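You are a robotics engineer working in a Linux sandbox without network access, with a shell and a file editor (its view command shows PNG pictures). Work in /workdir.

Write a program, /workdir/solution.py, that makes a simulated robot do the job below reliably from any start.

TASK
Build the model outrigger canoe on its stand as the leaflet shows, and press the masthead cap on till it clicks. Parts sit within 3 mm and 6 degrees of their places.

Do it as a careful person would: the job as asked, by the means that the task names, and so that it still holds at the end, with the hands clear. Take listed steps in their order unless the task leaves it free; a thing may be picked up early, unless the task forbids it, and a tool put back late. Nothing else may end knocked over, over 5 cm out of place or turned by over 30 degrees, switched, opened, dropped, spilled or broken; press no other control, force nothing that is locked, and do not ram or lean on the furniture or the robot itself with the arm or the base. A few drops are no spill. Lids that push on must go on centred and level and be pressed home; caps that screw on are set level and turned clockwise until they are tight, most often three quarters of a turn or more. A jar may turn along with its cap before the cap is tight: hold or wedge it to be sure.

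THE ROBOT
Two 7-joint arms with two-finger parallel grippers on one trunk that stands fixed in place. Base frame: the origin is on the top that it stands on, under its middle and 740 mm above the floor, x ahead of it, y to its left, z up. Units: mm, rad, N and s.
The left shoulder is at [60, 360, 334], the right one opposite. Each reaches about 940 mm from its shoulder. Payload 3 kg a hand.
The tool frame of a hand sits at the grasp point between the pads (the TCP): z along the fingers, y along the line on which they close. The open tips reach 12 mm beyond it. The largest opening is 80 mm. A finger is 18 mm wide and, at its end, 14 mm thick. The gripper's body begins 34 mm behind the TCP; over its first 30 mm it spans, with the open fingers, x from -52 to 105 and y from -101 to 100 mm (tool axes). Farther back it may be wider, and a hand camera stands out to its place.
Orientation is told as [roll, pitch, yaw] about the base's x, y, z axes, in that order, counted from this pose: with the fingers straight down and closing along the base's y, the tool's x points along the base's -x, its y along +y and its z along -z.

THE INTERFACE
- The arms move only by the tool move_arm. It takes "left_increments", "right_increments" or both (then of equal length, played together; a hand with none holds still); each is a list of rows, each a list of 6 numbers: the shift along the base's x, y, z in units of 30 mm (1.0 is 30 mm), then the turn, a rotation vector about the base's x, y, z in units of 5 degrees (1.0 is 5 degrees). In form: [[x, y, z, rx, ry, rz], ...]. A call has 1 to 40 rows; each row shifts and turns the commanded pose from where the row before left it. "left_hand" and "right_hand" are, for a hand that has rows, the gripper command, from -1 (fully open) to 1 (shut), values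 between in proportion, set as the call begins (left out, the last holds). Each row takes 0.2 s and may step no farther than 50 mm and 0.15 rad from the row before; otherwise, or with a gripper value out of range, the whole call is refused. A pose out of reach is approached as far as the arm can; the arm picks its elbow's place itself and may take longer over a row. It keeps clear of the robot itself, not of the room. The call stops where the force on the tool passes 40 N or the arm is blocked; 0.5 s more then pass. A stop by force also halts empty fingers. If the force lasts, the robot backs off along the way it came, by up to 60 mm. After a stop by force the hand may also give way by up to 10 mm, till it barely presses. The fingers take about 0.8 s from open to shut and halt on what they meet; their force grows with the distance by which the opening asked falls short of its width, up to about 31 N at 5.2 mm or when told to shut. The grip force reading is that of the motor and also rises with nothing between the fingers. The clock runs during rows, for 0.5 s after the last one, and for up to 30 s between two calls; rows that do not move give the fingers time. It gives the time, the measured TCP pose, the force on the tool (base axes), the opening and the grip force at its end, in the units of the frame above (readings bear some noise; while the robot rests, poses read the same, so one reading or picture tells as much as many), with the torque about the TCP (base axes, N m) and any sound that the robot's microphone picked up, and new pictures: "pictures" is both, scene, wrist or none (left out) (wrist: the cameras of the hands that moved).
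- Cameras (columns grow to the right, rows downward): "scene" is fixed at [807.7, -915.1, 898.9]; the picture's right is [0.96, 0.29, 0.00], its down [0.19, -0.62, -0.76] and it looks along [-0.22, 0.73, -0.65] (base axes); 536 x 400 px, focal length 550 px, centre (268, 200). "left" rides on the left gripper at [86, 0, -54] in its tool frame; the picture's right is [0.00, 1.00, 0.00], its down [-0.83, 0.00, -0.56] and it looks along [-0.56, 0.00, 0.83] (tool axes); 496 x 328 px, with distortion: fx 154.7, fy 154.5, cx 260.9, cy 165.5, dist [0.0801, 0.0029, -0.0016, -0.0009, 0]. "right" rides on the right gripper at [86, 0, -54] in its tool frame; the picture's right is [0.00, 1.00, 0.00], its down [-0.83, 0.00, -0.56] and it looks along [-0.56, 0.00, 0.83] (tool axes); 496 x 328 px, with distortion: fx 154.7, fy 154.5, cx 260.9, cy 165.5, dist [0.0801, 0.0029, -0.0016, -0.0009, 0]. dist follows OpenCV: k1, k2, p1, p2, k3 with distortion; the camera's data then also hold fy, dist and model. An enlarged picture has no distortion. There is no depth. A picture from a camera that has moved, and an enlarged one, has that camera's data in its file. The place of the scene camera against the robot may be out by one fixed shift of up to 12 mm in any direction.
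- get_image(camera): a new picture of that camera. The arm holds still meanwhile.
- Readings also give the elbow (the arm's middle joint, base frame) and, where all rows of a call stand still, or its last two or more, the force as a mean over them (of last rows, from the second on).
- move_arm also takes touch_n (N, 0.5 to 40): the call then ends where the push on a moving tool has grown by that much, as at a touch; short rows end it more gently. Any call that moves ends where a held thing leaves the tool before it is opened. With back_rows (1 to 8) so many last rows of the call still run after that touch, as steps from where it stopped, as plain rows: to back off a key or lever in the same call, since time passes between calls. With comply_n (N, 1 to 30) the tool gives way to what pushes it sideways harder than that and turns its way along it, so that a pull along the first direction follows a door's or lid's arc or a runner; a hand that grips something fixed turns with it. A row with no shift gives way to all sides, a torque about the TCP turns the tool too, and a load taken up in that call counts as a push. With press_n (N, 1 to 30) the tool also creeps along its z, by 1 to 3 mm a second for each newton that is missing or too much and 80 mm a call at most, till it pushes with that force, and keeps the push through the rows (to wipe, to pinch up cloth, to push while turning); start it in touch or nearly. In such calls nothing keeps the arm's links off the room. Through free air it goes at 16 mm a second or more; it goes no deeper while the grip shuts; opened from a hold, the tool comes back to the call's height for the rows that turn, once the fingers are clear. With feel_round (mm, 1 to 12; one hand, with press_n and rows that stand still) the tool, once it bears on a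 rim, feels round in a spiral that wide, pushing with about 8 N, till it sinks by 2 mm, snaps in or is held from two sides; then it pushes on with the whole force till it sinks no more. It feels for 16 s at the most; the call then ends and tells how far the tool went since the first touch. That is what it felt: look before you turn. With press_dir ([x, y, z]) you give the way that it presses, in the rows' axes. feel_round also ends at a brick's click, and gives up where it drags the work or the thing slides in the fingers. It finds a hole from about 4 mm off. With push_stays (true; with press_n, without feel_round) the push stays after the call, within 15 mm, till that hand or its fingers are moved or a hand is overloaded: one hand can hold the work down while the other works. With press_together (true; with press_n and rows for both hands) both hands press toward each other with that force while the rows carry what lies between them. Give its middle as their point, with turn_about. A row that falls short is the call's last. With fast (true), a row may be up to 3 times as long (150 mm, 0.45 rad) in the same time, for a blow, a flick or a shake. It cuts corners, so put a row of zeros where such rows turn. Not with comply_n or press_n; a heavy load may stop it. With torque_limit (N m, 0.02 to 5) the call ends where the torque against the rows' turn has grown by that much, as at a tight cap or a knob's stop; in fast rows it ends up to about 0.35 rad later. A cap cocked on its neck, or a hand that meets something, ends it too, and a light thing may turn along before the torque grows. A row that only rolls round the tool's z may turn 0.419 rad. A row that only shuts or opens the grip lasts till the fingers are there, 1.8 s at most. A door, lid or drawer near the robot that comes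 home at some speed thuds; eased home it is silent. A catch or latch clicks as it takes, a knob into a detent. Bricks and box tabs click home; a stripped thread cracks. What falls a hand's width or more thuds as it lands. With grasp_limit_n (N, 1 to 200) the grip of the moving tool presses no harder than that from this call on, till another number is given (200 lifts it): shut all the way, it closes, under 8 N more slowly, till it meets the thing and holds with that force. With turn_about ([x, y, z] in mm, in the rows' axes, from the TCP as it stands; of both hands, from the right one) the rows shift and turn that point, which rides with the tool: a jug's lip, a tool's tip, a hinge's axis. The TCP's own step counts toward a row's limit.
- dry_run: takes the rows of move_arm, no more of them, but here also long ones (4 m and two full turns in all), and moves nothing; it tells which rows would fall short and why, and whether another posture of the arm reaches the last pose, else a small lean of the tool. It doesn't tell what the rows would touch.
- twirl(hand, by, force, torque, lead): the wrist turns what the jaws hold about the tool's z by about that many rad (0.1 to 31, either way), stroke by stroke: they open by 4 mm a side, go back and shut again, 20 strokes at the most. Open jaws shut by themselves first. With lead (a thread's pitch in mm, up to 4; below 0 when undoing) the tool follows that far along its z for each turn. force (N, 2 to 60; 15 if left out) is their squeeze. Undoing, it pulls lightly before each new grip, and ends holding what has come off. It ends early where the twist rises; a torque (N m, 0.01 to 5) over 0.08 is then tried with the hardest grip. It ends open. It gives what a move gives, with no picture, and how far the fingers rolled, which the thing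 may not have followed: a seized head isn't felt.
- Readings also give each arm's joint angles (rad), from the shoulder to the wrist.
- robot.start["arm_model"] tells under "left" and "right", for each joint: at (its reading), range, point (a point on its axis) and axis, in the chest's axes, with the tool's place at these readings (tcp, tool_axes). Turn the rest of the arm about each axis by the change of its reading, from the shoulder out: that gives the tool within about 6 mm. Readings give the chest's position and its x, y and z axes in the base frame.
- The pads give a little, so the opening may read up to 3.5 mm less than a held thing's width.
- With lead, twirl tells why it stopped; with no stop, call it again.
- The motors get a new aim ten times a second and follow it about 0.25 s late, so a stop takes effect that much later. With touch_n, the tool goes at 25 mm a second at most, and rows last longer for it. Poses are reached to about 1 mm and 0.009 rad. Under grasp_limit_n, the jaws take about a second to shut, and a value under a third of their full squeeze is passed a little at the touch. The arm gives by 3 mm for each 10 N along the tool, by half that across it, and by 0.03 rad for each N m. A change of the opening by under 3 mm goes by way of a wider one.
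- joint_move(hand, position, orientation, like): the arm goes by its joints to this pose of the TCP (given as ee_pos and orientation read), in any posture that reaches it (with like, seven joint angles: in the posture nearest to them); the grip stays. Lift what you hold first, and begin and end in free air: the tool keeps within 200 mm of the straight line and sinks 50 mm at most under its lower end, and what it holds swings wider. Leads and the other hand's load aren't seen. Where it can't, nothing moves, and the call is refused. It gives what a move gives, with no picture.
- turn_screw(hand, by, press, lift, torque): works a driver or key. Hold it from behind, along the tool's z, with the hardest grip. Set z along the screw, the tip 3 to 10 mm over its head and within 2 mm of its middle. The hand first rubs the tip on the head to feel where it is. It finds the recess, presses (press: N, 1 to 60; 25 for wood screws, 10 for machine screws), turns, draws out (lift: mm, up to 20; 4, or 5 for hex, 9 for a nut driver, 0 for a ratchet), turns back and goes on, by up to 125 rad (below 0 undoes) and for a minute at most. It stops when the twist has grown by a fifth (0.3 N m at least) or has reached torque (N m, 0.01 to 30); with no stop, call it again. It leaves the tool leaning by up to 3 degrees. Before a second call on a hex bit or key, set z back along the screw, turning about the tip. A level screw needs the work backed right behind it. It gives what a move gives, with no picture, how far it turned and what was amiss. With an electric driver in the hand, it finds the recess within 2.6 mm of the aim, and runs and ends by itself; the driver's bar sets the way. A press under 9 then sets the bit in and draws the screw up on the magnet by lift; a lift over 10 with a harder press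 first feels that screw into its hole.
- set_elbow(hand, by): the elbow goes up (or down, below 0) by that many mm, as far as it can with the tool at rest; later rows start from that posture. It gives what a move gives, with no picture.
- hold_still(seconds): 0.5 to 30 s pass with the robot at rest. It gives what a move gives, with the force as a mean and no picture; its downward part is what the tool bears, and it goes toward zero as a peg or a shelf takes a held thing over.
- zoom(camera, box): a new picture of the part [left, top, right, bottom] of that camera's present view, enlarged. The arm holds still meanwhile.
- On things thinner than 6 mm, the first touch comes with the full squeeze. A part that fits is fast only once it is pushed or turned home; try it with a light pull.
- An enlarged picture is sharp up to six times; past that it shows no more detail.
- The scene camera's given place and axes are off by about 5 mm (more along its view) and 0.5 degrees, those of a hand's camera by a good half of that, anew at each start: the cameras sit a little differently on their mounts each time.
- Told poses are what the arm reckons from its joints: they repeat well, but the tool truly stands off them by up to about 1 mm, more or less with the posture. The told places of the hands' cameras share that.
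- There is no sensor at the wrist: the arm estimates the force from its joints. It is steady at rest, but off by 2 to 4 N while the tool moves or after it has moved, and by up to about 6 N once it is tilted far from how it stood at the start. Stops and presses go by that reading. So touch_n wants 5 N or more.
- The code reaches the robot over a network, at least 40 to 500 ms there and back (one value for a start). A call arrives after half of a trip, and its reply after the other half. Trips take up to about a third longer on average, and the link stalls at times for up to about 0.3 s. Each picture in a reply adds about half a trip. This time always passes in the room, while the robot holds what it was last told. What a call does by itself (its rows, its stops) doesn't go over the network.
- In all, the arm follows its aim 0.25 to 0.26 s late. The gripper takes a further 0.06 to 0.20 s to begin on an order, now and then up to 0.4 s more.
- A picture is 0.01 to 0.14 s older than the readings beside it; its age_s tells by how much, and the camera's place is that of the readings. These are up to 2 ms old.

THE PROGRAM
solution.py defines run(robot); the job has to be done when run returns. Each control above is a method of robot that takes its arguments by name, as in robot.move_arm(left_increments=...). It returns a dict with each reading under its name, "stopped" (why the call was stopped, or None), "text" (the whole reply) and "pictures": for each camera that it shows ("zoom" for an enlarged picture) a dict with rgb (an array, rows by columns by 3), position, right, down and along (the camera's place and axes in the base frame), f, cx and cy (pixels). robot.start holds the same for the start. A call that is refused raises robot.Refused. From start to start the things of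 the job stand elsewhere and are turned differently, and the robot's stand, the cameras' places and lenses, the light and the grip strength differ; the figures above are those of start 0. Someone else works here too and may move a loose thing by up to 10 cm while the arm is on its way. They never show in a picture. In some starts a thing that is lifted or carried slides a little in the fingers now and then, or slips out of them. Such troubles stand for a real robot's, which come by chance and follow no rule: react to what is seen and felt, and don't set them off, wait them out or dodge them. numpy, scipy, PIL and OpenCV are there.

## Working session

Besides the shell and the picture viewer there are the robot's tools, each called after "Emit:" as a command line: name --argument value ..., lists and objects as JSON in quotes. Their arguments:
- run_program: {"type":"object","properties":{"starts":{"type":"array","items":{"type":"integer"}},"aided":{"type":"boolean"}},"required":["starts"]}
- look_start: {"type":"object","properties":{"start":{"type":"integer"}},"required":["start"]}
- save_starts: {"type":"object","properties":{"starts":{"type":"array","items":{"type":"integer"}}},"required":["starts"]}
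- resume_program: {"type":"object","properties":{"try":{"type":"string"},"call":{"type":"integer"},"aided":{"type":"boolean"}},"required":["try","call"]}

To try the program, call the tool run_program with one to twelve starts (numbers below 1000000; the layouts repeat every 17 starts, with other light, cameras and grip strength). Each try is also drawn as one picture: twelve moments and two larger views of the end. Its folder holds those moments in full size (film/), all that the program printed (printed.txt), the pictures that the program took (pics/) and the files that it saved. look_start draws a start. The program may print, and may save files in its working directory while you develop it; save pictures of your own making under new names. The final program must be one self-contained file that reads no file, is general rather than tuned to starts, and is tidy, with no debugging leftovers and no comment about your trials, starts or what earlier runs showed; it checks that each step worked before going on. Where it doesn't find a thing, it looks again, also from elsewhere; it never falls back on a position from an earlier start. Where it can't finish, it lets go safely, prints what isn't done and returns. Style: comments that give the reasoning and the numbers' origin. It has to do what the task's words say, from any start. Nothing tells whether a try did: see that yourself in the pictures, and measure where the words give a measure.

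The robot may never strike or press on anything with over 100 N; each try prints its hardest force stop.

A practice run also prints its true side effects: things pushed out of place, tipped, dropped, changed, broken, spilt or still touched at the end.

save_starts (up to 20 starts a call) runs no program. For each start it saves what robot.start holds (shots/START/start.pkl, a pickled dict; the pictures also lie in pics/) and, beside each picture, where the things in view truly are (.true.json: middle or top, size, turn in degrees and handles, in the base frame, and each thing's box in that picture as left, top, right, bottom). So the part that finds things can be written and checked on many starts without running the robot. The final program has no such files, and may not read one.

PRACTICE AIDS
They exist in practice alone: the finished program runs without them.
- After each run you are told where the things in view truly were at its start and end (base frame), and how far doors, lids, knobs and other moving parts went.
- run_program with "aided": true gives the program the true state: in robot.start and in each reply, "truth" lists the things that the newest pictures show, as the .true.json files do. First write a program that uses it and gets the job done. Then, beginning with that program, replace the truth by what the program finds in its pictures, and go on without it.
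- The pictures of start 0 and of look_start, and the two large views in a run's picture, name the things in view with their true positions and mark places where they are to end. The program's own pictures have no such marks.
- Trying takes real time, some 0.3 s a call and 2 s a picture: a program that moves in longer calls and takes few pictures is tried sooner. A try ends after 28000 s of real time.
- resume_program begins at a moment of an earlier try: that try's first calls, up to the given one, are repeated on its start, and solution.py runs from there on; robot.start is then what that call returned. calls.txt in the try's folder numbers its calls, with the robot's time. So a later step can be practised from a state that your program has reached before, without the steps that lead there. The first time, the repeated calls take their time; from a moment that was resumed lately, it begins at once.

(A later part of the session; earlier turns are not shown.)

Emit:
run_program --starts '[0,1,5,9,10,11,15,3,7,13,14,16]' --aided true

```text
start 0: the program ran to its end; ended at 1210 s after 787 calls; force stops 0; side effects: none; picture: runs/020_start0/film.png
truly, at the start (base frame, mm): canoe hull middle [335.0, -47.0, 42.0], turned 90.0 degrees; outrigger float middle [520.0, 235.0, 41.0], turned 180.0 degrees; cross boom middle [525.0, -245.0, 24.0], turned 180.0 degrees; outrigger float middle [524.0, 440.0, 29.0], turned -158.0 degrees; cross boom middle [525.0, -295.0, 24.0], turned 180.0 degrees; mast block middle [387.0, -318.0, 21.0], turned 15.0 degrees; stern seat middle [451.0, -339.0, 17.0], turned 151.0 degrees; canoe rudder middle [325.0, -265.0, 51.0], turned 90.0 degrees; canoe tiller middle [585.0, -149.0, 26.0], turned 90.0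 degrees; canoe mast middle [525.0, 342.0, 93.0], turned 90.0 degrees; lateen sail middle [337.0, 255.0, 112.0], turned 90.0 degrees; masthead cap middle [403.0, 417.0, 8.0], turned -8.0 degrees; model stand middle [510.0, 10.0, 33.0], turned 90.0 degrees; canoe work board middle [455.0, 10.0, 66.0], turned 90.0 degrees; canoe leaflet middle [163.0, 40.0, 133.0], turned 88.0 degrees
truly, at the end (base frame, mm): canoe hull middle [510.0, 13.0, 54.0], turned 90.0 degrees; outrigger float middle [590.0, 10.0, 53.0], turned -90.0 degrees; cross boom middle [510.0, -50.0, 73.0], turned -180.0 degrees; outrigger float middle [430.0, 10.0, 53.0], turned 90.0 degrees; cross boom middle [510.0, 70.0, 73.0], turned -180.0 degrees; mast block middle [510.0, 18.0, 77.0], turned 90.0 degrees; stern seat middle [510.0, -89.0, 73.0], turned -90.0 degrees; canoe rudder middle [510.0, -158.0, 71.0], turned 90.0 degrees; canoe tiller middle [510.0, -125.0, 94.0], turned 90.0 degrees; canoe mast middle [508.0, 15.0, 149.0], turned 89.0 degrees; lateen sail middle [503.0, 12.0, 202.0], turned 88.0 degrees; masthead cap middle [505.0, 11.0, 228.0], turned -54.0 degrees
the sail has slipped out of the fingers
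no grip on the cap suited its place, so it was laid down anew
The canoe is built and its cap has clicked.

start 1: the program ran to its end; ended at 1174 s after 737 calls; force stops 0; side effects: none; picture: runs/020_start1/film.png
truly, at the start (base frame, mm): canoe hull middle [435.0, -97.0, 42.0], turned 90.0 degrees; outrigger float middle [620.0, 185.0, 41.0], turned 180.0 degrees; cross boom middle [625.0, -295.0, 24.0], turned 180.0 degrees; outrigger float middle [612.0, 336.0, 29.0], turned -4.0 degrees; cross boom middle [625.0, -345.0, 24.0], turned 180.0 degrees; mast block middle [450.0, -385.0, 21.0], turned -147.0 degrees; stern seat middle [370.0, -352.0, 12.0], turned 113.0 degrees; canoe rudder middle [425.0, -315.0, 51.0], turned 90.0 degrees; canoe tiller middle [685.0, -200.0, 26.0], turned 90.0 degrees; canoe mast middle [625.0, 292.0, 93.0], turned 90.0 degrees; lateen sail middle [437.0, 205.0, 112.0], turned 90.0 degrees; masthead cap middle [538.0, 236.0, 21.0], turned 125.0 degrees; model stand middle [610.0, -40.0, 33.0], turned 90.0 degrees; canoe work board middle [555.0, -40.0, 66.0], turned 90.0 degrees; canoe leaflet middle [248.0, 1.0, 133.0], turned 88.0 degrees
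truly, at the end (base frame, mm): canoe hull middle [610.0, -37.0, 54.0], turned 90.0 degrees; outrigger float middle [690.0, -40.0, 53.0], turned -90.0 degrees; cross boom middle [610.0, -100.0, 73.0], turned 180.0 degrees; outrigger float middle [530.0, -40.0, 53.0], turned 90.0 degrees; cross boom middle [611.0, 20.0, 73.0], turned -180.0 degrees; mast block middle [611.0, -32.0, 77.0], turned -90.0 degrees; stern seat middle [611.0, -139.0, 73.0], turned 90.0 degrees; canoe rudder middle [611.0, -209.0, 71.0], turned 90.0 degrees; canoe tiller middle [611.0, -175.0, 94.0], turned 90.0 degrees; canoe mast middle [611.0, -33.0, 149.0], turned 91.0 degrees; lateen sail middle [532.0, 88.0, 57.0], turned 68.0 degrees; masthead cap middle [538.0, 236.0, 21.0], turned 125.0 degrees
the hull has slipped out of the fingers
the sail has slipped out of the fingers
the hand has no room to grip the sail
the hand has no room to grip the sail
the hand has no room to grip the sail
the hand has no room to grip the sail
the hand has no room to grip the sail
the hand has no room to grip the sail
the hand has no room to grip the sail
Not done, or not seen to be right: sail, cap

start 5: the program ran to its end; ended at 1532 s after 745 calls; force stops 0; side effects: none; picture: runs/020_start5/film.png
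truly, at the start (base frame, mm): canoe hull middle [435.0, -197.0, 42.0], turned 90.0 degrees; outrigger float middle [392.0, 143.0, 41.0], turned -88.0 degrees; cross boom middle [625.0, -395.0, 24.0], turned 180.0 degrees; outrigger float middle [705.0, 170.0, 41.0], turned 101.0 degrees; cross boom middle [625.0, -445.0, 24.0], turned 180.0 degrees; mast block middle [431.0, -507.0, 19.0], turned 100.0 degrees; stern seat middle [502.0, -333.0, 17.0], turned -111.0 degrees; canoe rudder middle [425.0, -415.0, 51.0], turned 90.0 degrees; canoe tiller middle [685.0, -299.0, 26.0], turned 90.0 degrees; canoe mast middle [625.0, 192.0, 93.0], turned 90.0 degrees; lateen sail middle [437.0, 105.0, 112.0], turned 90.0 degrees; masthead cap middle [488.0, -137.0, 21.0], turned -19.0 degrees; model stand middle [610.0, -140.0, 33.0], turned 90.0 degrees; canoe work board middle [555.0, -140.0, 66.0], turned 90.0 degrees; canoe leaflet middle [250.0, -118.0, 133.0], turned 85.0 degrees
truly, at the end (base frame, mm): canoe hull middle [611.0, -137.0, 54.0], turned 90.0 degrees; outrigger float middle [690.0, -140.0, 53.0], turned -90.0 degrees; cross boom middle [611.0, -200.0, 73.0], turned -180.0 degrees; outrigger float middle [531.0, -140.0, 53.0], turned 90.0 degrees; cross boom middle [611.0, -80.0, 73.0], turned -180.0 degrees; mast block middle [611.0, -133.0, 77.0], turned 91.0 degrees; stern seat middle [611.0, -239.0, 73.0], turned -90.0 degrees; canoe rudder middle [611.0, -308.0, 71.0], turned 90.0 degrees; canoe tiller middle [611.0, -275.0, 94.0], turned 90.0 degrees; canoe mast middle [607.0, -138.0, 149.0], turned 58.0 degrees; lateen sail middle [602.0, -141.0, 202.0], turned 90.0 degrees; masthead cap middle [604.0, -143.0, 228.0], turned -110.0 degrees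; canoe leaflet middle [250.0, -118.0, 133.0], turned 85.0 degrees
the cap has slipped out of the fingers
The canoe is built and its cap has clicked.

start 9: the program ran to its end; ended at 1560 s after 851 calls; force stops 0; side effects: none; picture: runs/020_start9/film.png
truly, at the start (base frame, mm): canoe hull middle [435.0, -147.0, 42.0], turned 90.0 degrees; outrigger float middle [620.0, 135.0, 41.0], turned 180.0 degrees; cross boom middle [625.0, -345.0, 24.0], turned 180.0 degrees; outrigger float middle [620.0, 190.0, 41.0], turned 180.0 degrees; cross boom middle [625.0, -395.0, 24.0], turned 180.0 degrees; mast block middle [690.0, -462.0, 18.0], turned -33.0 degrees; stern seat middle [463.0, -460.0, 12.0], turned -97.0 degrees; canoe rudder middle [425.0, -365.0, 51.0], turned 90.0 degrees; canoe tiller middle [685.0, -250.0, 26.0], turned 90.0 degrees; canoe mast middle [625.0, 242.0, 93.0], turned 90.0 degrees; lateen sail middle [437.0, 155.0, 112.0], turned 90.0 degrees; masthead cap middle [684.0, 259.0, 21.0], turned 89.0 degrees; canoe work board middle [555.0, -90.0, 66.0], turned 90.0 degrees; model stand middle [610.0, -90.0, 33.0], turned 90.0 degrees; canoe leaflet middle [262.0, -86.0, 133.0], turned 93.0 degrees
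truly, at the end (base frame, mm): canoe hull middle [611.0, -88.0, 54.0], turned 90.0 degrees; outrigger float middle [530.0, -90.0, 53.0], turned -90.0 degrees; cross boom middle [610.0, -150.0, 73.0], turned -180.0 degrees; outrigger float middle [690.0, -90.0, 53.0], turned 90.0 degrees; cross boom middle [611.0, -30.0, 73.0], turned -180.0 degrees; mast block middle [611.0, -83.0, 78.0], turned 89.0 degrees; stern seat middle [610.0, -189.0, 73.0], turned 89.0 degrees; canoe rudder middle [610.0, -259.0, 71.0], turned 90.0 degrees; canoe tiller middle [610.0, -225.0, 94.0], turned 90.0 degrees; canoe mast middle [608.0, -88.0, 149.0], turned -37.0 degrees; lateen sail middle [602.0, -91.0, 202.0], turned 91.0 degrees; masthead cap middle [605.0, -93.0, 228.0], turned 87.0 degrees
the seat has slipped out of the fingers
the mast has slipped out of the fingers
The canoe is built and its cap has clicked.

start 10: the program crashed; ended at 3298 s after 1724 calls; force stops 0; side effects: canoe boom on the floor; picture: runs/020_start10/film.png
truly, at the start (base frame, mm): canoe hull middle [435.0, -97.0, 42.0], turned 90.0 degrees; outrigger float middle [620.0, 185.0, 41.0], turned 180.0 degrees; cross boom middle [625.0, -295.0, 24.0], turned 180.0 degrees; outrigger float middle [620.0, 240.0, 41.0], turned 180.0 degrees; cross boom middle [625.0, -345.0, 24.0], turned 180.0 degrees; mast block middle [427.0, -395.0, 21.0], turned 104.0 degrees; stern seat middle [637.0, -244.0, 17.0], turned 39.0 degrees; canoe rudder middle [425.0, -315.0, 51.0], turned 90.0 degrees; canoe tiller middle [685.0, -199.0, 26.0], turned 90.0 degrees; canoe mast middle [625.0, 292.0, 93.0], turned 90.0 degrees; lateen sail middle [437.0, 205.0, 112.0], turned 90.0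 degrees; masthead cap middle [697.0, 335.0, 9.0], turned -48.0 degrees; model stand middle [610.0, -40.0, 33.0], turned 90.0 degrees; canoe work board middle [555.0, -40.0, 66.0], turned 90.0 degrees; canoe leaflet middle [250.0, -72.0, 133.0], turned 96.0 degrees
truly, at the end (base frame, mm): canoe hull middle [624.0, -34.0, 54.0], turned 92.0 degrees; outrigger float middle [704.0, -34.0, 53.0], turned -88.0 degrees; cross boom middle [1077.0, -271.0, -735.0], turned 27.0 degrees; outrigger float middle [545.0, -39.0, 53.0], turned -88.0 degrees; cross boom middle [622.0, 24.0, 73.0], turned -178.0 degrees; mast block middle [624.0, -29.0, 77.0], turned 92.0 degrees; stern seat middle [628.0, -136.0, 73.0], turned 92.0 degrees; canoe rudder middle [361.0, -121.0, 21.0], turned -75.0 degrees; canoe tiller middle [703.0, -194.0, 26.0], turned 92.0 degrees; canoe mast middle [629.0, 296.0, 93.0], turned 92.0 degrees; lateen sail middle [445.0, 204.0, 112.0], turned 90.0 degrees; masthead cap middle [696.0, 113.0, 21.0], turned 74.0 degrees; model stand middle [625.0, -36.0, 33.0], turned 92.0 degrees; canoe work board middle [570.0, -38.0, 66.0], turned 92.0 degrees; canoe leaflet middle [250.0, -72.0, 133.0], turned 96.0 degrees
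der is nowhere to be seen
the rudder is nowhere to be seen
the boom does not go into its place
the boom does not go into its place
the boom does not go into its place
the boom does not sit as it should
the fingers met something on their way to the boom
the fingers met something on their way to the boom
Traceback (most recent call last):
  File "solution.py", line 2380, in work_on
    self.fill(part, places)
    ~~~~~~~~~^^^^^^^^^^^^^^
  File "solution.py", line 2320, in fill
    place = self.put_in(part, places)
  File "solution.py", line 2251, in put_in
    self.lay_aside(part)
    ~~~~~~~~~~~~~~^^^^^^
  File "solution.py", line 2303, in lay_aside
    carry = self.take(part, plan)
  File "solution.py", line 2174, in take
    self.carry.grip()
    ~~~~~~~~~~~~~~~^^
  File "solution.py", line 1923, in grip
    raise Trouble(f"the fingers met something on their way to the {part.name}")
<run_path>.Trouble: the fingers met something on their way to the boom

During handling of the above exception, another exception occurred:

Traceback (most recent call last):
  File "solution.py", line 2413, in run
    undone = builder.build()
  File "solution.py", line 2399, in build
    self.work_on(todo[0])
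    ~~~~~~~~~~~~^^^^^^^^^
  File "solution.py", line 2390, in work_on
    self.take_stock(self.loose())
    ~~~~~~~~~~~~~~~^^^^^^^^^^^^^^
  File "solution.py", line 1684, in take_stock
    views = self.overview()
  File "solution.py", line 1679, in overview
    self.park_both()
    ~~~~~~~~~~~~~~^^
  File "solution.py", line 1628, in park_both
    self.park(arm)
    ~~~~~~~~~^^^^^
  File "solution.py", line 1622, in park
    if not self.go(arm, arm.parking):
           ~~~~~~~^^^^^^^^^^^^^^^^^^
  File "solution.py", line 1600, in go
    way = arm.way_to(target, Relief(self.others()), HAND_SKIN, chains)
                             ~~~~~~^^^^^^^^^^^^^^^
  File "solution.py", line 1099, in __init__
    for low, patch in footprint(shape, thing.pose.tobytes()):
                      ~~~~~~~~~^^^^^^^^^^^^^^^^^^^^^^^^^^^^^
  File "solution.py", line 1082, in footprint
    level = -(a * x + b * y + d) / c
              ~~~~~~^~~~~~~
numpy._core._exceptions._ArrayMemoryError: Unable to allocate 10.1 GiB for an array with shape (11907, 114128) and data type float64

start 11: the program ran to its end; ended at 1890 s after 948 calls; force stops 0; side effects: none; picture: runs/020_start11/film.png
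truly, at the start (base frame, mm): canoe hull middle [385.0, -47.0, 42.0], turned 90.0 degrees; outrigger float middle [570.0, 235.0, 41.0], turned 180.0 degrees; cross boom middle [575.0, -245.0, 24.0], turned 180.0 degrees; outrigger float middle [570.0, 290.0, 41.0], turned 180.0 degrees; cross boom middle [575.0, -295.0, 24.0], turned 180.0 degrees; mast block middle [523.0, -391.0, 9.0], turned -173.0 degrees; stern seat middle [437.0, -323.0, 17.0], turned -120.0 degrees; canoe rudder middle [375.0, -265.0, 51.0], turned 90.0 degrees; canoe tiller middle [635.0, -149.0, 26.0], turned 90.0 degrees; canoe mast middle [575.0, 342.0, 93.0], turned 90.0 degrees; lateen sail middle [387.0, 255.0, 112.0], turned 90.0 degrees; masthead cap middle [691.0, 304.0, 9.0], turned 34.0 degrees; model stand middle [560.0, 10.0, 33.0], turned 90.0 degrees; canoe work board middle [505.0, 10.0, 66.0], turned 90.0 degrees
truly, at the end (base frame, mm): canoe hull middle [560.0, 13.0, 54.0], turned 90.0 degrees; outrigger float middle [640.0, 10.0, 53.0], turned -90.0 degrees; cross boom middle [559.0, 69.0, 73.0], turned -180.0 degrees; outrigger float middle [480.0, 9.0, 53.0], turned -90.0 degrees; cross boom middle [560.0, -50.0, 73.0], turned -180.0 degrees; mast block middle [560.0, 17.0, 77.0], turned -90.0 degrees; stern seat middle [559.0, -89.0, 73.0], turned -90.0 degrees; canoe rudder middle [560.0, -158.0, 71.0], turned 90.0 degrees; canoe tiller middle [560.0, -125.0, 94.0], turned 90.0 degrees; canoe mast middle [557.0, 14.0, 149.0], turned 90.0 degrees; lateen sail middle [552.0, 12.0, 202.0], turned 91.0 degrees; masthead cap middle [554.0, 10.0, 228.0], turned 63.0 degrees
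truly, parts that move: yellow box inner wall turns from 90 (shut) to 0 (open) degrees: 0 at the start, 0 to 0 on the way, 0 at the end
the seat is no longer where it was
the rudder has slipped out of the fingers
no grip on the rudder suited its place, so it was laid down anew
no grip on the rudder suited its place, so it was laid down anew
no grip on the rudder suited its place, so it was laid down anew
the tiller has slipped out of the fingers
The canoe is built and its cap has clicked.

start 15: the program ran to its end; ended at 1338 s after 808 calls; force stops 0; side effects: none; picture: runs/020_start15/film.png
truly, at the start (base frame, mm): canoe hull middle [435.0, -47.0, 42.0], turned 90.0 degrees; outrigger float middle [596.0, 420.0, 29.0], turned 154.0 degrees; cross boom middle [625.0, -245.0, 24.0], turned 180.0 degrees; outrigger float middle [620.0, 290.0, 41.0], turned 180.0 degrees; cross boom middle [625.0, -295.0, 24.0], turned 180.0 degrees; mast block middle [518.0, -357.0, 18.0], turned 164.0 degrees; stern seat middle [339.0, -312.0, 5.0], turned 94.0 degrees; canoe rudder middle [425.0, -265.0, 51.0], turned 90.0 degrees; canoe tiller middle [685.0, -149.0, 26.0], turned 90.0 degrees; canoe mast middle [625.0, 342.0, 93.0], turned 90.0 degrees; lateen sail middle [437.0, 255.0, 112.0], turned 90.0 degrees; masthead cap middle [579.0, 253.0, 21.0], turned -7.0 degrees; model stand middle [610.0, 10.0, 33.0], turned 90.0 degrees; canoe work board middle [555.0, 10.0, 66.0], turned 90.0 degrees; canoe leaflet middle [266.0, 4.0, 133.0], turned 91.0 degrees
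truly, at the end (base frame, mm): canoe hull middle [610.0, 13.0, 54.0], turned 90.0 degrees; outrigger float middle [530.0, 10.0, 53.0], turned 90.0 degrees; cross boom middle [610.0, -50.0, 73.0], turned -180.0 degrees; outrigger float middle [690.0, 11.0, 53.0], turned -90.0 degrees; cross boom middle [611.0, 70.0, 73.0], turned -180.0 degrees; mast block middle [610.0, 18.0, 78.0], turned 90.0 degrees; stern seat middle [610.0, -89.0, 73.0], turned 90.0 degrees; canoe rudder middle [610.0, -158.0, 71.0], turned 90.0 degrees; canoe tiller middle [610.0, -125.0, 94.0], turned 90.0 degrees; canoe mast middle [608.0, 13.0, 149.0], turned 89.0 degrees; lateen sail middle [602.0, 10.0, 202.0], turned 91.0 degrees; masthead cap middle [604.0, 8.0, 228.0], turned -63.0 degrees
the float has slipped out of the fingers
the right arm did not arrive: 88 mm short
the cap has slipped out of the fingers
The canoe is built and its cap has clicked.

start 3: the program ran to its end; ended at 1205 s after 786 calls; force stops 0; side effects: none; picture: runs/020_start3/film.png
truly, at the start (base frame, mm): canoe hull middle [435.0, -47.0, 42.0], turned 90.0 degrees; outrigger float middle [620.0, 235.0, 41.0], turned 180.0 degrees; cross boom middle [625.0, -245.0, 24.0], turned 180.0 degrees; outrigger float middle [620.0, 290.0, 41.0], turned 180.0 degrees; cross boom middle [625.0, -295.0, 24.0], turned 180.0 degrees; mast block middle [457.0, -359.0, 18.0], turned -117.0 degrees; stern seat middle [546.0, -197.0, 17.0], turned -145.0 degrees; canoe rudder middle [425.0, -265.0, 51.0], turned 90.0 degrees; canoe tiller middle [685.0, -149.0, 26.0], turned 90.0 degrees; canoe mast middle [625.0, 342.0, 93.0], turned 90.0 degrees; lateen sail middle [437.0, 255.0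, 112.0], turned 90.0 degrees; masthead cap middle [686.0, 416.0, 7.0], turned 39.0 degrees; model stand middle [610.0, 10.0, 33.0], turned 90.0 degrees; canoe work board middle [555.0, 10.0, 66.0], turned 90.0 degrees
truly, at the end (base frame, mm): canoe hull middle [610.0, 13.0, 54.0], turned 90.0 degrees; outrigger float middle [690.0, 11.0, 53.0], turned -90.0 degrees; cross boom middle [610.0, 70.0, 73.0], turned -180.0 degrees; outrigger float middle [530.0, 10.0, 53.0], turned -90.0 degrees; cross boom middle [610.0, -50.0, 73.0], turned -180.0 degrees; mast block middle [610.0, 18.0, 77.0], turned -89.0 degrees; stern seat middle [610.0, -89.0, 73.0], turned -90.0 degrees; canoe rudder middle [611.0, -158.0, 71.0], turned 90.0 degrees; canoe tiller middle [611.0, -124.0, 94.0], turned 90.0 degrees; canoe mast middle [608.0, 15.0, 149.0], turned 90.0 degrees; lateen sail middle [602.0, 12.0, 202.0], turned 91.0 degrees; masthead cap middle [604.0, 11.0, 228.0], turned -1.0 degrees
truly, parts that move: yellow box inner wall turns from 90 (shut) to 0 (open) degrees: 0 at the start, 0 to 0 on the way, 0 at the end; yellow box wall top turns from 90 (shut) to 0 (open) degrees: -0 at the start, -0 to -0 on the way, -0 at the end
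the boom has slipped out of the fingers
the mast block has slipped out of the fingers
The canoe is built and its cap has clicked.

start 7: the program ran to its end; ended at 1274 s after 787 calls; force stops 0; side effects: none; picture: runs/020_start7/film.png
truly, at the start (base frame, mm): canoe hull middle [385.0, -47.0, 42.0], turned 90.0 degrees; outrigger float middle [570.0, 235.0, 41.0], turned 180.0 degrees; cross boom middle [575.0, -245.0, 24.0], turned 180.0 degrees; outrigger float middle [488.0, 355.0, 41.0], turned -108.0 degrees; cross boom middle [575.0, -295.0, 24.0], turned 180.0 degrees; mast block middle [615.0, -362.0, 17.0], turned -19.0 degrees; stern seat middle [364.0, -405.0, 5.0], turned 130.0 degrees; canoe rudder middle [375.0, -265.0, 51.0], turned 90.0 degrees; canoe tiller middle [635.0, -150.0, 26.0], turned 90.0 degrees; canoe mast middle [575.0, 342.0, 93.0], turned 90.0 degrees; lateen sail middle [387.0, 255.0, 112.0], turned 90.0 degrees; masthead cap middle [684.0, -48.0, 9.0], turned -129.0 degrees; model stand middle [560.0, 10.0, 33.0], turned 90.0 degrees; canoe work board middle [505.0, 10.0, 66.0], turned 90.0 degrees; canoe leaflet middle [212.0, -45.0, 133.0], turned 87.0 degrees
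truly, at the end (base frame, mm): canoe hull middle [560.0, 13.0, 54.0], turned 90.0 degrees; outrigger float middle [640.0, 10.0, 53.0], turned -90.0 degrees; cross boom middle [560.0, -50.0, 73.0], turned 180.0 degrees; outrigger float middle [480.0, 10.0, 53.0], turned -90.0 degrees; cross boom middle [560.0, 70.0, 73.0], turned 180.0 degrees; mast block middle [560.0, 17.0, 77.0], turned 90.0 degrees; stern seat middle [560.0, -89.0, 73.0], turned 90.0 degrees; canoe rudder middle [560.0, -159.0, 71.0], turned 90.0 degrees; canoe tiller middle [561.0, -125.0, 94.0], turned 90.0 degrees; canoe mast middle [557.0, 14.0, 149.0], turned 88.0 degrees; lateen sail middle [552.0, 11.0, 202.0], turned 87.0 degrees; masthead cap middle [554.0, 9.0, 228.0], turned -126.0 degrees
the cap has slipped out of the fingers
the hull has slipped out of the fingers
The canoe is built and its cap has clicked.

start 13: the program ran to its end; ended at 1424 s after 787 calls; force stops 0; side effects: none; picture: runs/020_start13/film.png
truly, at the start (base frame, mm): canoe hull middle [435.0, -47.0, 42.0], turned 90.0 degrees; outrigger float middle [620.0, 235.0, 41.0], turned 180.0 degrees; cross boom middle [625.0, -245.0, 24.0], turned 180.0 degrees; outrigger float middle [519.0, 398.0, 30.0], turned 61.0 degrees; cross boom middle [625.0, -295.0, 24.0], turned 180.0 degrees; mast block middle [416.0, -328.0, 21.0], turned 39.0 degrees; stern seat middle [567.0, -185.0, 17.0], turned -174.0 degrees; canoe rudder middle [425.0, -265.0, 51.0], turned 90.0 degrees; canoe tiller middle [685.0, -149.0, 26.0], turned 90.0 degrees; canoe mast middle [625.0, 342.0, 93.0], turned 90.0 degrees; lateen sail middle [437.0, 255.0, 112.0], turned 90.0 degrees; masthead cap middle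 [633.0, 383.0, 8.0], turned -176.0 degrees; model stand middle [610.0, 10.0, 33.0], turned 90.0 degrees; canoe work board middle [555.0, 10.0, 66.0], turned 90.0 degrees
truly, at the end (base frame, mm): canoe hull middle [609.0, 12.0, 54.0], turned 90.0 degrees; outrigger float middle [689.0, 9.0, 53.0], turned -90.0 degrees; cross boom middle [609.0, -51.0, 73.0], turned -180.0 degrees; outrigger float middle [530.0, 10.0, 53.0], turned -90.0 degrees; cross boom middle [610.0, 69.0, 73.0], turned 180.0 degrees; mast block middle [609.0, 18.0, 77.0], turned 90.0 degrees; stern seat middle [610.0, -89.0, 73.0], turned -91.0 degrees; canoe rudder middle [610.0, -159.0, 71.0], turned 90.0 degrees; canoe tiller middle [610.0, -125.0, 94.0], turned 90.0 degrees; canoe mast middle [646.0, 115.0, 56.0], turned 45.0 degrees; lateen sail middle [437.0, 255.0, 112.0], turned 90.0 degrees; masthead cap middle [633.0, 383.0, 8.0], turned -176.0 degrees
the boom has slipped out of the fingers
the mast has slipped out of the fingers
the mast does not sit as it should
the hand has no room to grip the mast
the hand has no room to grip the mast
the hand has no room to grip the mast
the hand has no room to grip the mast
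the hand has no room to grip the mast
the hand has no room to grip the mast
Not done, or not seen to be right: mast, sail, cap

start 14: the program ran to its end; ended at 1407 s after 880 calls; force stops 0; side effects: none; picture: runs/020_start14/film.png
truly, at the start (base frame, mm): canoe hull middle [406.0, -197.0, 42.0], turned 86.0 degrees; outrigger float middle [620.0, 85.0, 41.0], turned 180.0 degrees; cross boom middle [625.0, -395.0, 24.0], turned 180.0 degrees; outrigger float middle [562.0, 219.0, 41.0], turned 79.0 degrees; cross boom middle [625.0, -445.0, 24.0], turned 180.0 degrees; mast block middle [600.0, -531.0, 9.0], turned -157.0 degrees; stern seat middle [682.0, -510.0, 12.0], turned -9.0 degrees; canoe rudder middle [425.0, -415.0, 51.0], turned 90.0 degrees; canoe tiller middle [685.0, -299.0, 26.0], turned 90.0 degrees; canoe mast middle [625.0, 192.0, 93.0], turned 90.0 degrees; lateen sail middle [437.0, 105.0, 112.0], turned 90.0 degrees; masthead cap middle [485.0, 9.0, 21.0], turned -71.0 degrees; model stand middle [610.0, -140.0, 33.0], turned 90.0 degrees; canoe work board middle [555.0, -140.0, 66.0], turned 90.0 degrees; canoe leaflet middle [255.0, -95.0, 133.0], turned 89.0 degrees
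truly, at the end (base frame, mm): canoe hull middle [610.0, -137.0, 54.0], turned 90.0 degrees; outrigger float middle [530.0, -141.0, 53.0], turned -90.0 degrees; cross boom middle [610.0, -201.0, 73.0], turned -180.0 degrees; outrigger float middle [690.0, -140.0, 53.0], turned 90.0 degrees; cross boom middle [610.0, -80.0, 73.0], turned -180.0 degrees; mast block middle [610.0, -132.0, 77.0], turned -89.0 degrees; stern seat middle [611.0, -239.0, 73.0], turned -90.0 degrees; canoe rudder middle [612.0, -308.0, 71.0], turned 90.0 degrees; canoe tiller middle [612.0, -275.0, 94.0], turned 90.0 degrees; canoe mast middle [608.0, -136.0, 149.0], turned 96.0 degrees; lateen sail middle [603.0, -138.0, 202.0], turned 91.0 degrees; masthead cap middle [606.0, -140.0, 228.0], turned -87.0 degrees
no grip on the seat suited its place, so it was laid down anew
the tiller has slipped out of the fingers
The canoe is built and its cap has clicked.

start 16: the program ran to its end; ended at 1528 s after 900 calls; force stops 0; side effects: none; picture: runs/020_start16/film.png
truly, at the start (base frame, mm): canoe hull middle [422.0, -60.0, 42.0], turned -90.0 degrees; outrigger float middle [570.0, 235.0, 41.0], turned 180.0 degrees; cross boom middle [575.0, -245.0, 24.0], turned 180.0 degrees; outrigger float middle [570.0, 290.0, 41.0], turned 180.0 degrees; cross boom middle [575.0, -295.0, 24.0], turned 180.0 degrees; mast block middle [611.0, -374.0, 15.0], turned 32.0 degrees; stern seat middle [380.0, -331.0, 17.0], turned -25.0 degrees; canoe rudder middle [375.0, -265.0, 51.0], turned 90.0 degrees; canoe tiller middle [635.0, -149.0, 26.0], turned 90.0 degrees; canoe mast middle [575.0, 342.0, 93.0], turned 90.0 degrees; lateen sail middle [387.0, 255.0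, 112.0], turned 90.0 degrees; masthead cap middle [423.0, 339.0, 21.0], turned -176.0 degrees; model stand middle [560.0, 10.0, 33.0], turned 90.0 degrees; canoe work board middle [505.0, 10.0, 66.0], turned 90.0 degrees; canoe leaflet middle [199.0, 60.0, 133.0], turned 93.0 degrees
truly, at the end (base frame, mm): canoe hull middle [560.0, 13.0, 54.0], turned 90.0 degrees; outrigger float middle [480.0, 10.0, 53.0], turned -90.0 degrees; cross boom middle [559.0, 70.0, 73.0], turned -180.0 degrees; outrigger float middle [640.0, 10.0, 53.0], turned -90.0 degrees; cross boom middle [561.0, -50.0, 73.0], turned -180.0 degrees; mast block middle [560.0, 17.0, 77.0], turned 90.0 degrees; stern seat middle [560.0, -90.0, 73.0], turned -90.0 degrees; canoe rudder middle [561.0, -158.0, 71.0], turned 89.0 degrees; canoe tiller middle [561.0, -125.0, 94.0], turned 89.0 degrees; canoe mast middle [558.0, 14.0, 149.0], turned 90.0 degrees; lateen sail middle [552.0, 12.0, 202.0], turned 90.0 degrees; masthead cap middle [555.0, 10.0, 228.0], turned -178.0 degrees
the float has slipped out of the fingers
no grip on the float suited its place, so it was laid down anew
no grip on the float suited its place, so it was laid down anew
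no grip on the float suited its place, so it was laid down anew
the rudder has slipped out of the fingers
the cap is no longer where it was
The canoe is built and its cap has clicked.
```

```bash
cd /workdir; cat runs/020_start10/printed.txt | head -20 | cut -c1-140; grep -nE "=====|TROUBLE|FORCED|   !|^model|^inspect|^review|^stock" runs/020_start10/log.txt | awk -F: '$1>0' | sed -n '/===== rudder/,$p' | cut -c1-150 | head -70
```

```text
the rudder has slipped out of the fingers
the rudder is nowhere to be seen
the rudder is nowhere to be seen
the rudder is nowhere to be seen
the boom does not go into its place
the boom does not go into its place
the boom does not go into its place
the boom does not sit as it should
the fingers met something on their way to the boom
the fingers met something on their way to the boom
Traceback (most recent call last):
  File "solution.py", line 2380, in work_on
    self.fill(part, places)
    ~~~~~~~~~^^^^^^^^^^^^^^
  File "solution.py", line 2320, in fill
    place = self.put_in(part, places)
  File "solution.py", line 2251, in put_in
    self.lay_aside(part)
    ~~~~~~~~~~~~~~^^^^^^
  File "solution.py", line 2303, in lay_aside
284:===== rudder 749.20 cpu 85 rss 392
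286:inspect rudder 0.94 (425.0 -314.1 50.1) (-0.00 0.00 1.00) (-0.30 -0.05 89.7)
295:FORCED DROP rudder (424.8 -313.8 74.3)
297:   ! 784.20 stopped in row 8 (right hand): the held thing left the tool; the commanded pose is now the measured one None
298:TROUBLE the rudder has slipped out of the fingers
324:inspect rudder 0.36 (432.8 -312.7 84.6) (0.36 0.31 0.88) (3.94 31.7 93.1)
357:inspect rudder 0.39 (625.3 50.0 18.6) (-0.25 0.97 -0.04) (-67.6 -68.0 -47.1)
384:inspect rudder 0.48 (357.2 -123.5 15.4) (0.20 -0.97 0.14) (82.1 5.61 12.9)
409:inspect rudder 0.22 (709.5 114.8 49.5) (0.00 0.11 0.99) (-6.10 -0.44 -12.4)
442:inspect rudder 0.37 (625.4 88.6 63.7) (0.35 -0.88 -0.33) (99.2 -73.9 75.2)
469:inspect rudder 0.39 (621.2 93.3 50.2) (0.15 0.04 0.99) (-7.58 6.07 -73.4)
492:inspect rudder 0.15 (714.8 98.4 18.6) (0.70 -0.71 0.12) (77.6 33.4 34.8)
524:inspect rudder 0.38 (391.8 157.8 7.75) (0.03 0.99 -0.12) (-44.5 -109.1 -98.3)
551:inspect rudder 0.37 (618.8 83.9 36.4) (0.05 0.69 0.72) (-40.8 -22.5 -63.0)
578:inspect rudder 0.30 (615.6 89.2 44.6) (0.25 -0.92 0.29) (60.5 43.4 -34.7)
610:inspect rudder 0.34 (381.5 195.8 20.6) (0.03 -0.97 0.24) (62.8 51.0 -62.5)
637:inspect rudder 0.36 (622.8 76.4 41.6) (-0.04 -1.00 0.06) (75.6 -49.5 49.5)
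662:inspect rudder 0.19 (703.9 104.2 49.4) (-0.09 0.04 1.00) (0.34 -5.79 -55.4)
692:inspect rudder 0.26 (618.9 97.9 52.7) (0.36 -0.89 -0.27) (77.2 -106.1 97.0)
717:inspect rudder 0.16 (716.0 118.1 27.1) (0.90 0.01 0.43) (-0.31 64.2 0.56)
724:inspect rudder 0.09 (590.7 193.3 18.8) (-0.74 0.67 0.09) (43.0 -93.4 -103.6)
756:inspect rudder 0.23 (376.0 -273.9 9.56) (0.22 -0.97 0.11) (83.6 6.88 12.9)
783:inspect rudder 0.24 (370.6 -232.8 7.35) (-0.02 0.99 0.14) (-82.1 -3.18 -1.46)
810:inspect rudder 0.28 (623.7 -149.5 61.5) (-0.34 -0.93 0.11) (85.8 16.1 -49.6)
839:inspect rudder 0.30 (389.0 -279.6 5.21) (-0.08 -0.85 0.52) (48.7 -38.5 60.0)
841:TROUBLE the rudder is nowhere to be seen
842:===== rudder 1231.00 cpu 205 rss 405
873:inspect rudder 0.42 (634.7 19.8 11.4) (0.23 -0.39 0.89) (29.1 -7.67 89.2)
900:inspect rudder 0.30 (374.8 -101.1 -1.44) (0.66 0.50 -0.56) (-119.6 46.1 -35.8)
927:inspect rudder 0.45 (629.4 79.7 72.4) (0.26 -0.96 -0.07) (-4.22 119.8 -109.2)
960:inspect rudder 0.36 (615.9 87.2 52.5) (-0.17 -0.98 -0.10) (78.5 73.0 -77.3)
987:inspect rudder 0.39 (627.1 85.4 50.4) (-0.05 0.02 1.00) (0.69 -3.31 -76.0)
1009:inspect rudder 0.11 (709.4 120.9 40.9) (0.48 0.39 0.79) (-34.4 18.6 -42.7)
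1041:inspect rudder 0.19 (372.7 200.8 7.52) (0.14 0.88 -0.46) (-96.8 -82.4 -58.9)
1068:inspect rudder 0.39 (625.4 85.9 58.7) (0.38 -0.67 0.64) (18.5 50.9 -75.7)
1095:inspect rudder 0.39 (626.8 85.9 51.1) (-0.05 -0.01 1.00) (2.22 -2.33 -75.4)
1127:inspect rudder 0.34 (383.8 197.2 5.35) (-0.35 0.59 0.73) (-9.89 -47.4 -90.2)
1154:inspect rudder 0.41 (609.8 84.7 34.9) (0.39 -0.89 0.23) (43.4 67.5 -56.1)
1179:inspect rudder 0.15 (699.7 86.8 22.4) (0.07 -0.99 0.13) (82.3 1.58 4.67)
1209:inspect rudder 0.31 (620.6 89.9 48.4) (0.00 0.02 1.00) (-0.87 -0.77 -94.0)
1234:inspect rudder 0.16 (718.5 118.7 23.5) (0.90 0.01 0.43) (6.01 64.5 10.4)
1241:inspect rudder 0.07 (592.5 191.7 18.7) (-0.79 0.61 0.09) (43.5 -90.9 -98.6)
1273:inspect rudder 0.23 (371.8 -282.0 19.4) (0.16 -0.98 0.14) (82.1 3.06 11.3)
1300:inspect rudder 0.29 (398.4 -262.9 20.2) (-0.25 0.86 -0.45) (-74.6 -96.5 -44.4)
1327:inspect rudder 0.36 (633.7 -110.0 74.3) (-0.05 -0.99 0.11) (83.0 -9.37 5.49)
1356:inspect rudder 0.33 (391.9 -229.5 19.3) (-0.08 -0.96 0.26) (62.2 54.4 -77.4)
1358:TROUBLE the rudder is nowhere to be seen
1359:===== rudder 1656.60 cpu 319 rss 405
1390:inspect rudder 0.40 (397.9 -119.8 7.67) (-0.81 0.57 0.11) (47.0 -88.3 -99.3)
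1417:inspect rudder 0.35 (626.9 43.9 42.9) (-0.24 0.95 -0.18) (-81.3 -63.1 -34.4)
1444:inspect rudder 0.65 (623.5 4.52 56.3) (-0.13 0.10 0.99) (-5.58 -7.38 1.44)
1471:inspect rudder 0.44 (619.9 7.80 58.0) (-0.08 -0.09 0.99) (5.02 -4.75 -0.07)
1504:inspect rudder 0.41 (624.4 81.5 47.6) (0.33 -0.92 0.23) (38.8 73.6 -70.8)
1531:inspect rudder 0.36 (622.6 75.2 42.0) (-0.29 0.93 -0.24) (-76.0 -74.9 -38.6)
1554:inspect rudder 0.13 (718.6 97.8 21.0) (0.74 -0.66 0.10) (80.2 32.5 42.1)
1587:inspect rudder 0.31 (377.4 152.3 16.7) (-0.02 0.98 0.21) (-70.0 42.4 54.2)
1614:inspect rudder 0.32 (616.5 84.1 31.2) (-0.02 0.78 0.62) (-45.0 -30.0 -59.3)
1641:inspect rudder 0.44 (634.6 33.2 53.1) (0.13 -0.02 0.99) (7.15 4.67 96.3)
1673:inspect rudder 0.38 (386.4 151.6 -1.22) (-0.19 -0.54 0.82) (35.0 15.8 -84.7)
1700:inspect rudder 0.45 (615.5 65.5 24.9) (0.18 -0.98 -0.10) (92.6 -38.1 48.9)
1727:inspect rudder 0.34 (630.2 71.3 53.1) (0.00 -0.02 1.00) (1.03 1.05 -76.2)
1757:inspect rudder 0.42 (611.5 83.1 43.8) (-0.28 -0.48 -0.83) (100.8 -107.0 12.9)
1779:inspect rudder 0.20 (724.4 117.2 24.6) (0.97 0.01 0.26) (9.74 74.6 14.0)
1786:inspect rudder 0.07 (590.8 191.6 19.7) (-0.80 0.59 0.08) (41.7 -91.5 -94.9)
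1818:inspect rudder 0.27 (395.4 -227.9 11.3) (-0.16 -0.86 -0.48) (81.0 -95.2 46.5)
1845:inspect rudder 0.19 (380.8 -183.1 26.8) (0.53 0.85 0.07) (-78.1 36.5 -10.8)
1872:inspect rudder 0.35 (633.3 -102.5 41.9) (0.06 -1.00 -0.02) (82.1 -48.8 53.1)
1875:TROUBLE the rudder is nowhere to be seen
1876:model 0.41 957 (-0.56 2.39 -0.21 -0.01 0.00 1.15)
1882:review hull [[0.20 True] [0.20 True]]
```

View /workdir/runs/020_start10/film.png

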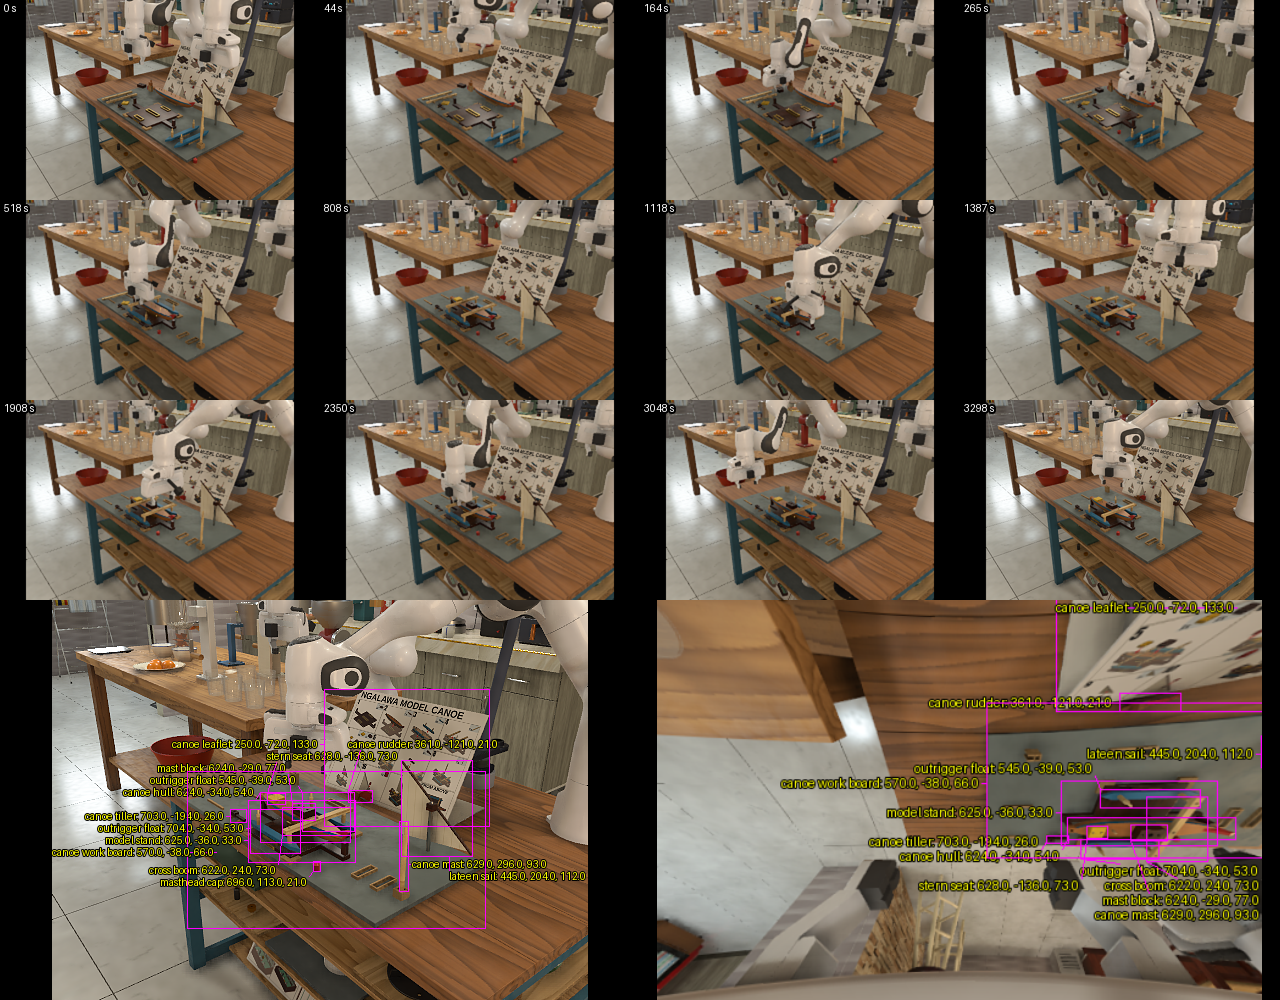

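```bash
cd /workdir && sed -n '286,300p;325p;358p;385p' runs/020_start10/log.txt | cut -c1-200; cat dev/dd.py | head -40
```

```text
inspect rudder 0.94 (425.0 -314.1 50.1) (-0.00 0.00 1.00) (-0.30 -0.05 89.7)
   # 66 inspect
plan right rudder cost 0.37 grip (-8.89 0.00 16.0) 12.00 28.00 28.00 [89.73 (-0.22 -7.34 -0.00)] [90.05 (0.03 -7.56 0.00)] high 129.55 caution 1 legs 1 1 tries 2 16
ready 0.94 170 (-0.13 0.10 0.38 -0.04 0.11 -0.24)
   # 67 ready
  eased (0.05 -0.02 0.07) (0.30 -0.32 0.26) (2.11 -0.91 0.71)
gripped 11.20 12.00 (0.12 -0.05 0.01 0.30 -0.32 0.26) (-1.00 1.20 1.20)
in hand 1 0.85 118 (-0.23 0.12 -0.30 0.12 -0.32 0.00) 11.20
   # 68 hand
FORCED DROP rudder (424.8 -313.8 74.3)
gap 5.00
   ! 784.20 stopped in row 8 (right hand): the held thing left the tool; the commanded pose is now the measured one None
TROUBLE the rudder has slipped out of the fingers
  guess rudder (486.4 -278.2 47.4) (0.01 0.00 1.00) 0.04 301 -0.13
  guess rudder (486.0 -278.4 47.3) (-0.00 -0.00 1.00) 0.04 300 -0.13
   # 69 inspect
   # 70 inspect
   # 71 inspect
exec(open('/workdir/dev/world.py').read())
BY={k.name:k for k in KN.values()}; SHP={'board':BOARD,'stand':STAND,'leaflet':LEAFLET}
def rundir(r): return sorted(glob.glob(f'/workdir/runs/*{r}'))[-1]
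def load(r,i):
    d=pickle.load(open(f'{rundir(r)}/d{i:03d}.pkl','rb')); T=[]
    for n,p in d['things']:
        t=Part(BY[n]) if n in BY else Thing(n,SHP[n]); t.pose=p; T.append(t)
    return T[d['which']],T,[unpack(v) for v in d['views']],d['tag']
def index(r):
    o=[]
    for f in sorted(glob.glob(rundir(r)+'/d*.pkl')):
        d=pickle.load(open(f,'rb')); o.append((int(f[-7:-4]),d['tag'],d['things'][d['which']][0]))
    return o
def show(r,ids,k=1.0,cols=3,all=False):
    ims=[]
    for i in ids:
        t,T,V,tag=load(r,i)
        for v in V:
            im=draw(v,T if all else [t],T,k); cv2.putText(im,f'{i} {tag} {t.name}',(3,12),0,.45,(255,255,255)); ims.append(im)
    sheet([ims[i:i+cols] for i in range(0,len(ims),cols)],'/workdir/pics/a.png')
if sys.argv[0].endswith('dd.py'):
    r=sys.argv[1]
    if len(sys.argv)==2: print(' '.join(f'{i}:{t}:{n}' for i,t,n in index(r)))
    else: show(r,[int(x) for x in sys.argv[2:] if x!='all'],all='all' in sys.argv)
```

```bash
cd /workdir && sed -n 20,100p src/10_geometry.py; tail -n 400 runs/020_start10/log.txt | grep -vE "guess|#" | tail -n 32 | cut -c1-170
```

```text
def unit(v):
    v = np.asarray(v, float)
    return v / np.maximum(np.linalg.norm(v, axis=-1, keepdims=True), 1e-12)


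def turn(vector):
    """The rotation matrix of a rotation vector in degrees."""
    return Rotation.from_rotvec(vector, degrees=True).as_matrix()


def turn_of(matrix):
    return Rotation.from_matrix(matrix).as_rotvec(degrees=True)


def pose(position=(0, 0, 0), rotation=np.eye(3)):
    result = np.eye(4)
    result[:3, :3], result[:3, 3] = rotation, position
    return result


def upright(position, yaw=0.0):
    return pose(position, turn(yaw * Z))


def inverse(p):
    return pose(-p[:3, 3] @ p[:3, :3], p[:3, :3].T)


def apply(p, points):
    """Points as moved by a pose, or by each of a stack of poses."""
    offset = p[:3, 3] if p.ndim == 2 else p[:, None, :3, 3]
    return np.asarray(points, float) @ np.swapaxes(p[..., :3, :3], -1, -2) + offset


def shifted(p, by):
    return pose(p[:3, 3] + by, p[:3, :3])


def nudge(frame, six):
    """The motion that shifts by six[:3] along the axes of frame and turns by six[3:] about them."""
    return frame @ pose(six[:3], turn(six[3:])) @ inverse(frame)


def difference(a, b):
    """Where b stands as seen from a: three shifts and a rotation vector."""
    d = inverse(a) @ b
    return np.r_[d[:3, 3], turn_of(d[:3, :3])]


def turn_between(a, b):
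    """The angle between two poses, or stacks of poses."""
    trace = (a[..., :3, :3] * b[..., :3, :3]).sum((-1, -2))
    return np.degrees(np.arccos(np.clip((trace - 1) / 2, -1, 1)))


def swing(a, b):
    """The shortest rotation that takes direction a to direction b."""
    return Rotation.align_vectors([b], [a])[0].as_matrix()


def angle(a, b):
    return np.degrees(np.arccos(np.clip(unit(a) @ unit(b), -1, 1)))


# ----------------------------------------------------------------------------------------------
# Shapes: unions of painted convex solids. They serve for seeing and for keeping clear alike.
# ----------------------------------------------------------------------------------------------

def box(x, y, z, bevel=0.0):
    """Corners of a box. A single number stands for a span that is centred on zero."""
    spans = [(-s / 2, s / 2) if np.isscalar(s) else sorted(s) for s in (x, y, z)]
    corners = np.array(list(itertools.product(*spans)), float)
    if not bevel:
        return corners
    inward = -bevel * np.sign(corners - corners.mean(0))
    return np.vstack([corners + inward * (1 - axis) for axis in np.eye(3)])


def lathe(profile, at=(0, 0), sides=24):
    """Points of a round body about an upright axis, from (diameter, height) pairs."""
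    a = np.arange(sides) * 2 * np.pi / sides
TROUBLE the boom does not sit as it should
===== boom 3171.60 cpu 522 rss 405
inspect boom 0.96 (622.6 24.5 72.6) (0.01 -0.01 1.00) (-0.46 1.12 -178.4)
plan left boom cost 0.70 grip (22.5 0.00 14.0) 14.00 30.00 30.00 [1.57 (0.72 0.29 0.00)] [0.00 (0.00 0.00 0.00)] high 112.42 caution 1 legs 1 1 tries 1 19
ready 0.97 174 (-0.24 -0.88 0.16 0.70 -0.04 0.07)
   ! 3225.10 stopped in row 3 (left hand): the force on the tool changed by as much as was asked; the commanded pose now li None
met (-1.98 0.02 -18.2 0.49 -0.51 -0.02) (-0.40 -1.20 4.10)
TROUBLE the fingers met something on their way to the boom
===== boom 3226.90 cpu 582 rss 405
inspect boom 0.97 (622.3 23.3 72.5) (0.00 -0.00 1.00) (0.12 0.04 1.77)
plan left boom cost 0.73 grip (-22.5 0.00 14.0) 14.00 30.00 30.00 [-178.23 (-0.12 -0.04 -0.00)] [180.00 (0.00 0.00 0.00)] high 112.35 caution 1 legs 1 1 tries 1 9
ready 0.97 176 (-0.70 -0.61 0.21 0.27 0.03 0.00)
   ! 3282.30 stopped in row 4 (left hand): the force on the tool changed by as much as was asked; the commanded pose now li None
met (3.80 -0.10 -14.5 -1.05 0.39 -0.22) (-0.80 -0.90 2.30)
TROUBLE the fingers met something on their way to the boom
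model 0.20 263 (0.00 0.15 0.01 0.00 -0.00 -0.01)
seated hull 0.23 6 (0.00 0.01 0.00 -0.00 -0.00 0.00)
sits hull 1.36 1.72 (1.32 -0.30 -0.11 0.03 0.00 1.72)
sits hull 0.17 0.05 (-0.16 0.01 0.03 0.04 -0.01 -0.03)
review hull [[0.00 True] [0.21 True]]
seated float 0.17 103 (0.01 0.05 0.01 -0.00 -0.00 0.03)
sits float 1.58 0.31 (0.14 0.20 1.56 0.15 -0.04 0.27)
sits float 0.31 0.24 (-0.12 0.26 -0.11 0.22 -0.03 -0.07)
review float [[0.06 True] [0.19 True]]
seated float 0.21 115 (-0.02 -0.04 0.00 0.01 -0.01 0.02)
sits float 0.96 0.30 (0.29 -0.03 0.92 0.17 -0.20 0.15)
sits float 0.68 0.24 (0.56 0.38 0.07 0.24 0.01 0.01)
review float [[0.21 True] [0.21 True]]
seated boom 0.00 0 (0.00 0.00 0.00 0.00 0.00 0.00)
sits boom 4489058.76 2.70 (-101287.6 4487915.9 -125.4 0.00 -0.12 2.70)
sits boom 0.00 0.00 (0.00 0.00 0.00 -0.00 -0.00 0.00)
review boom [[0.00 False] [0.00 True]]
```

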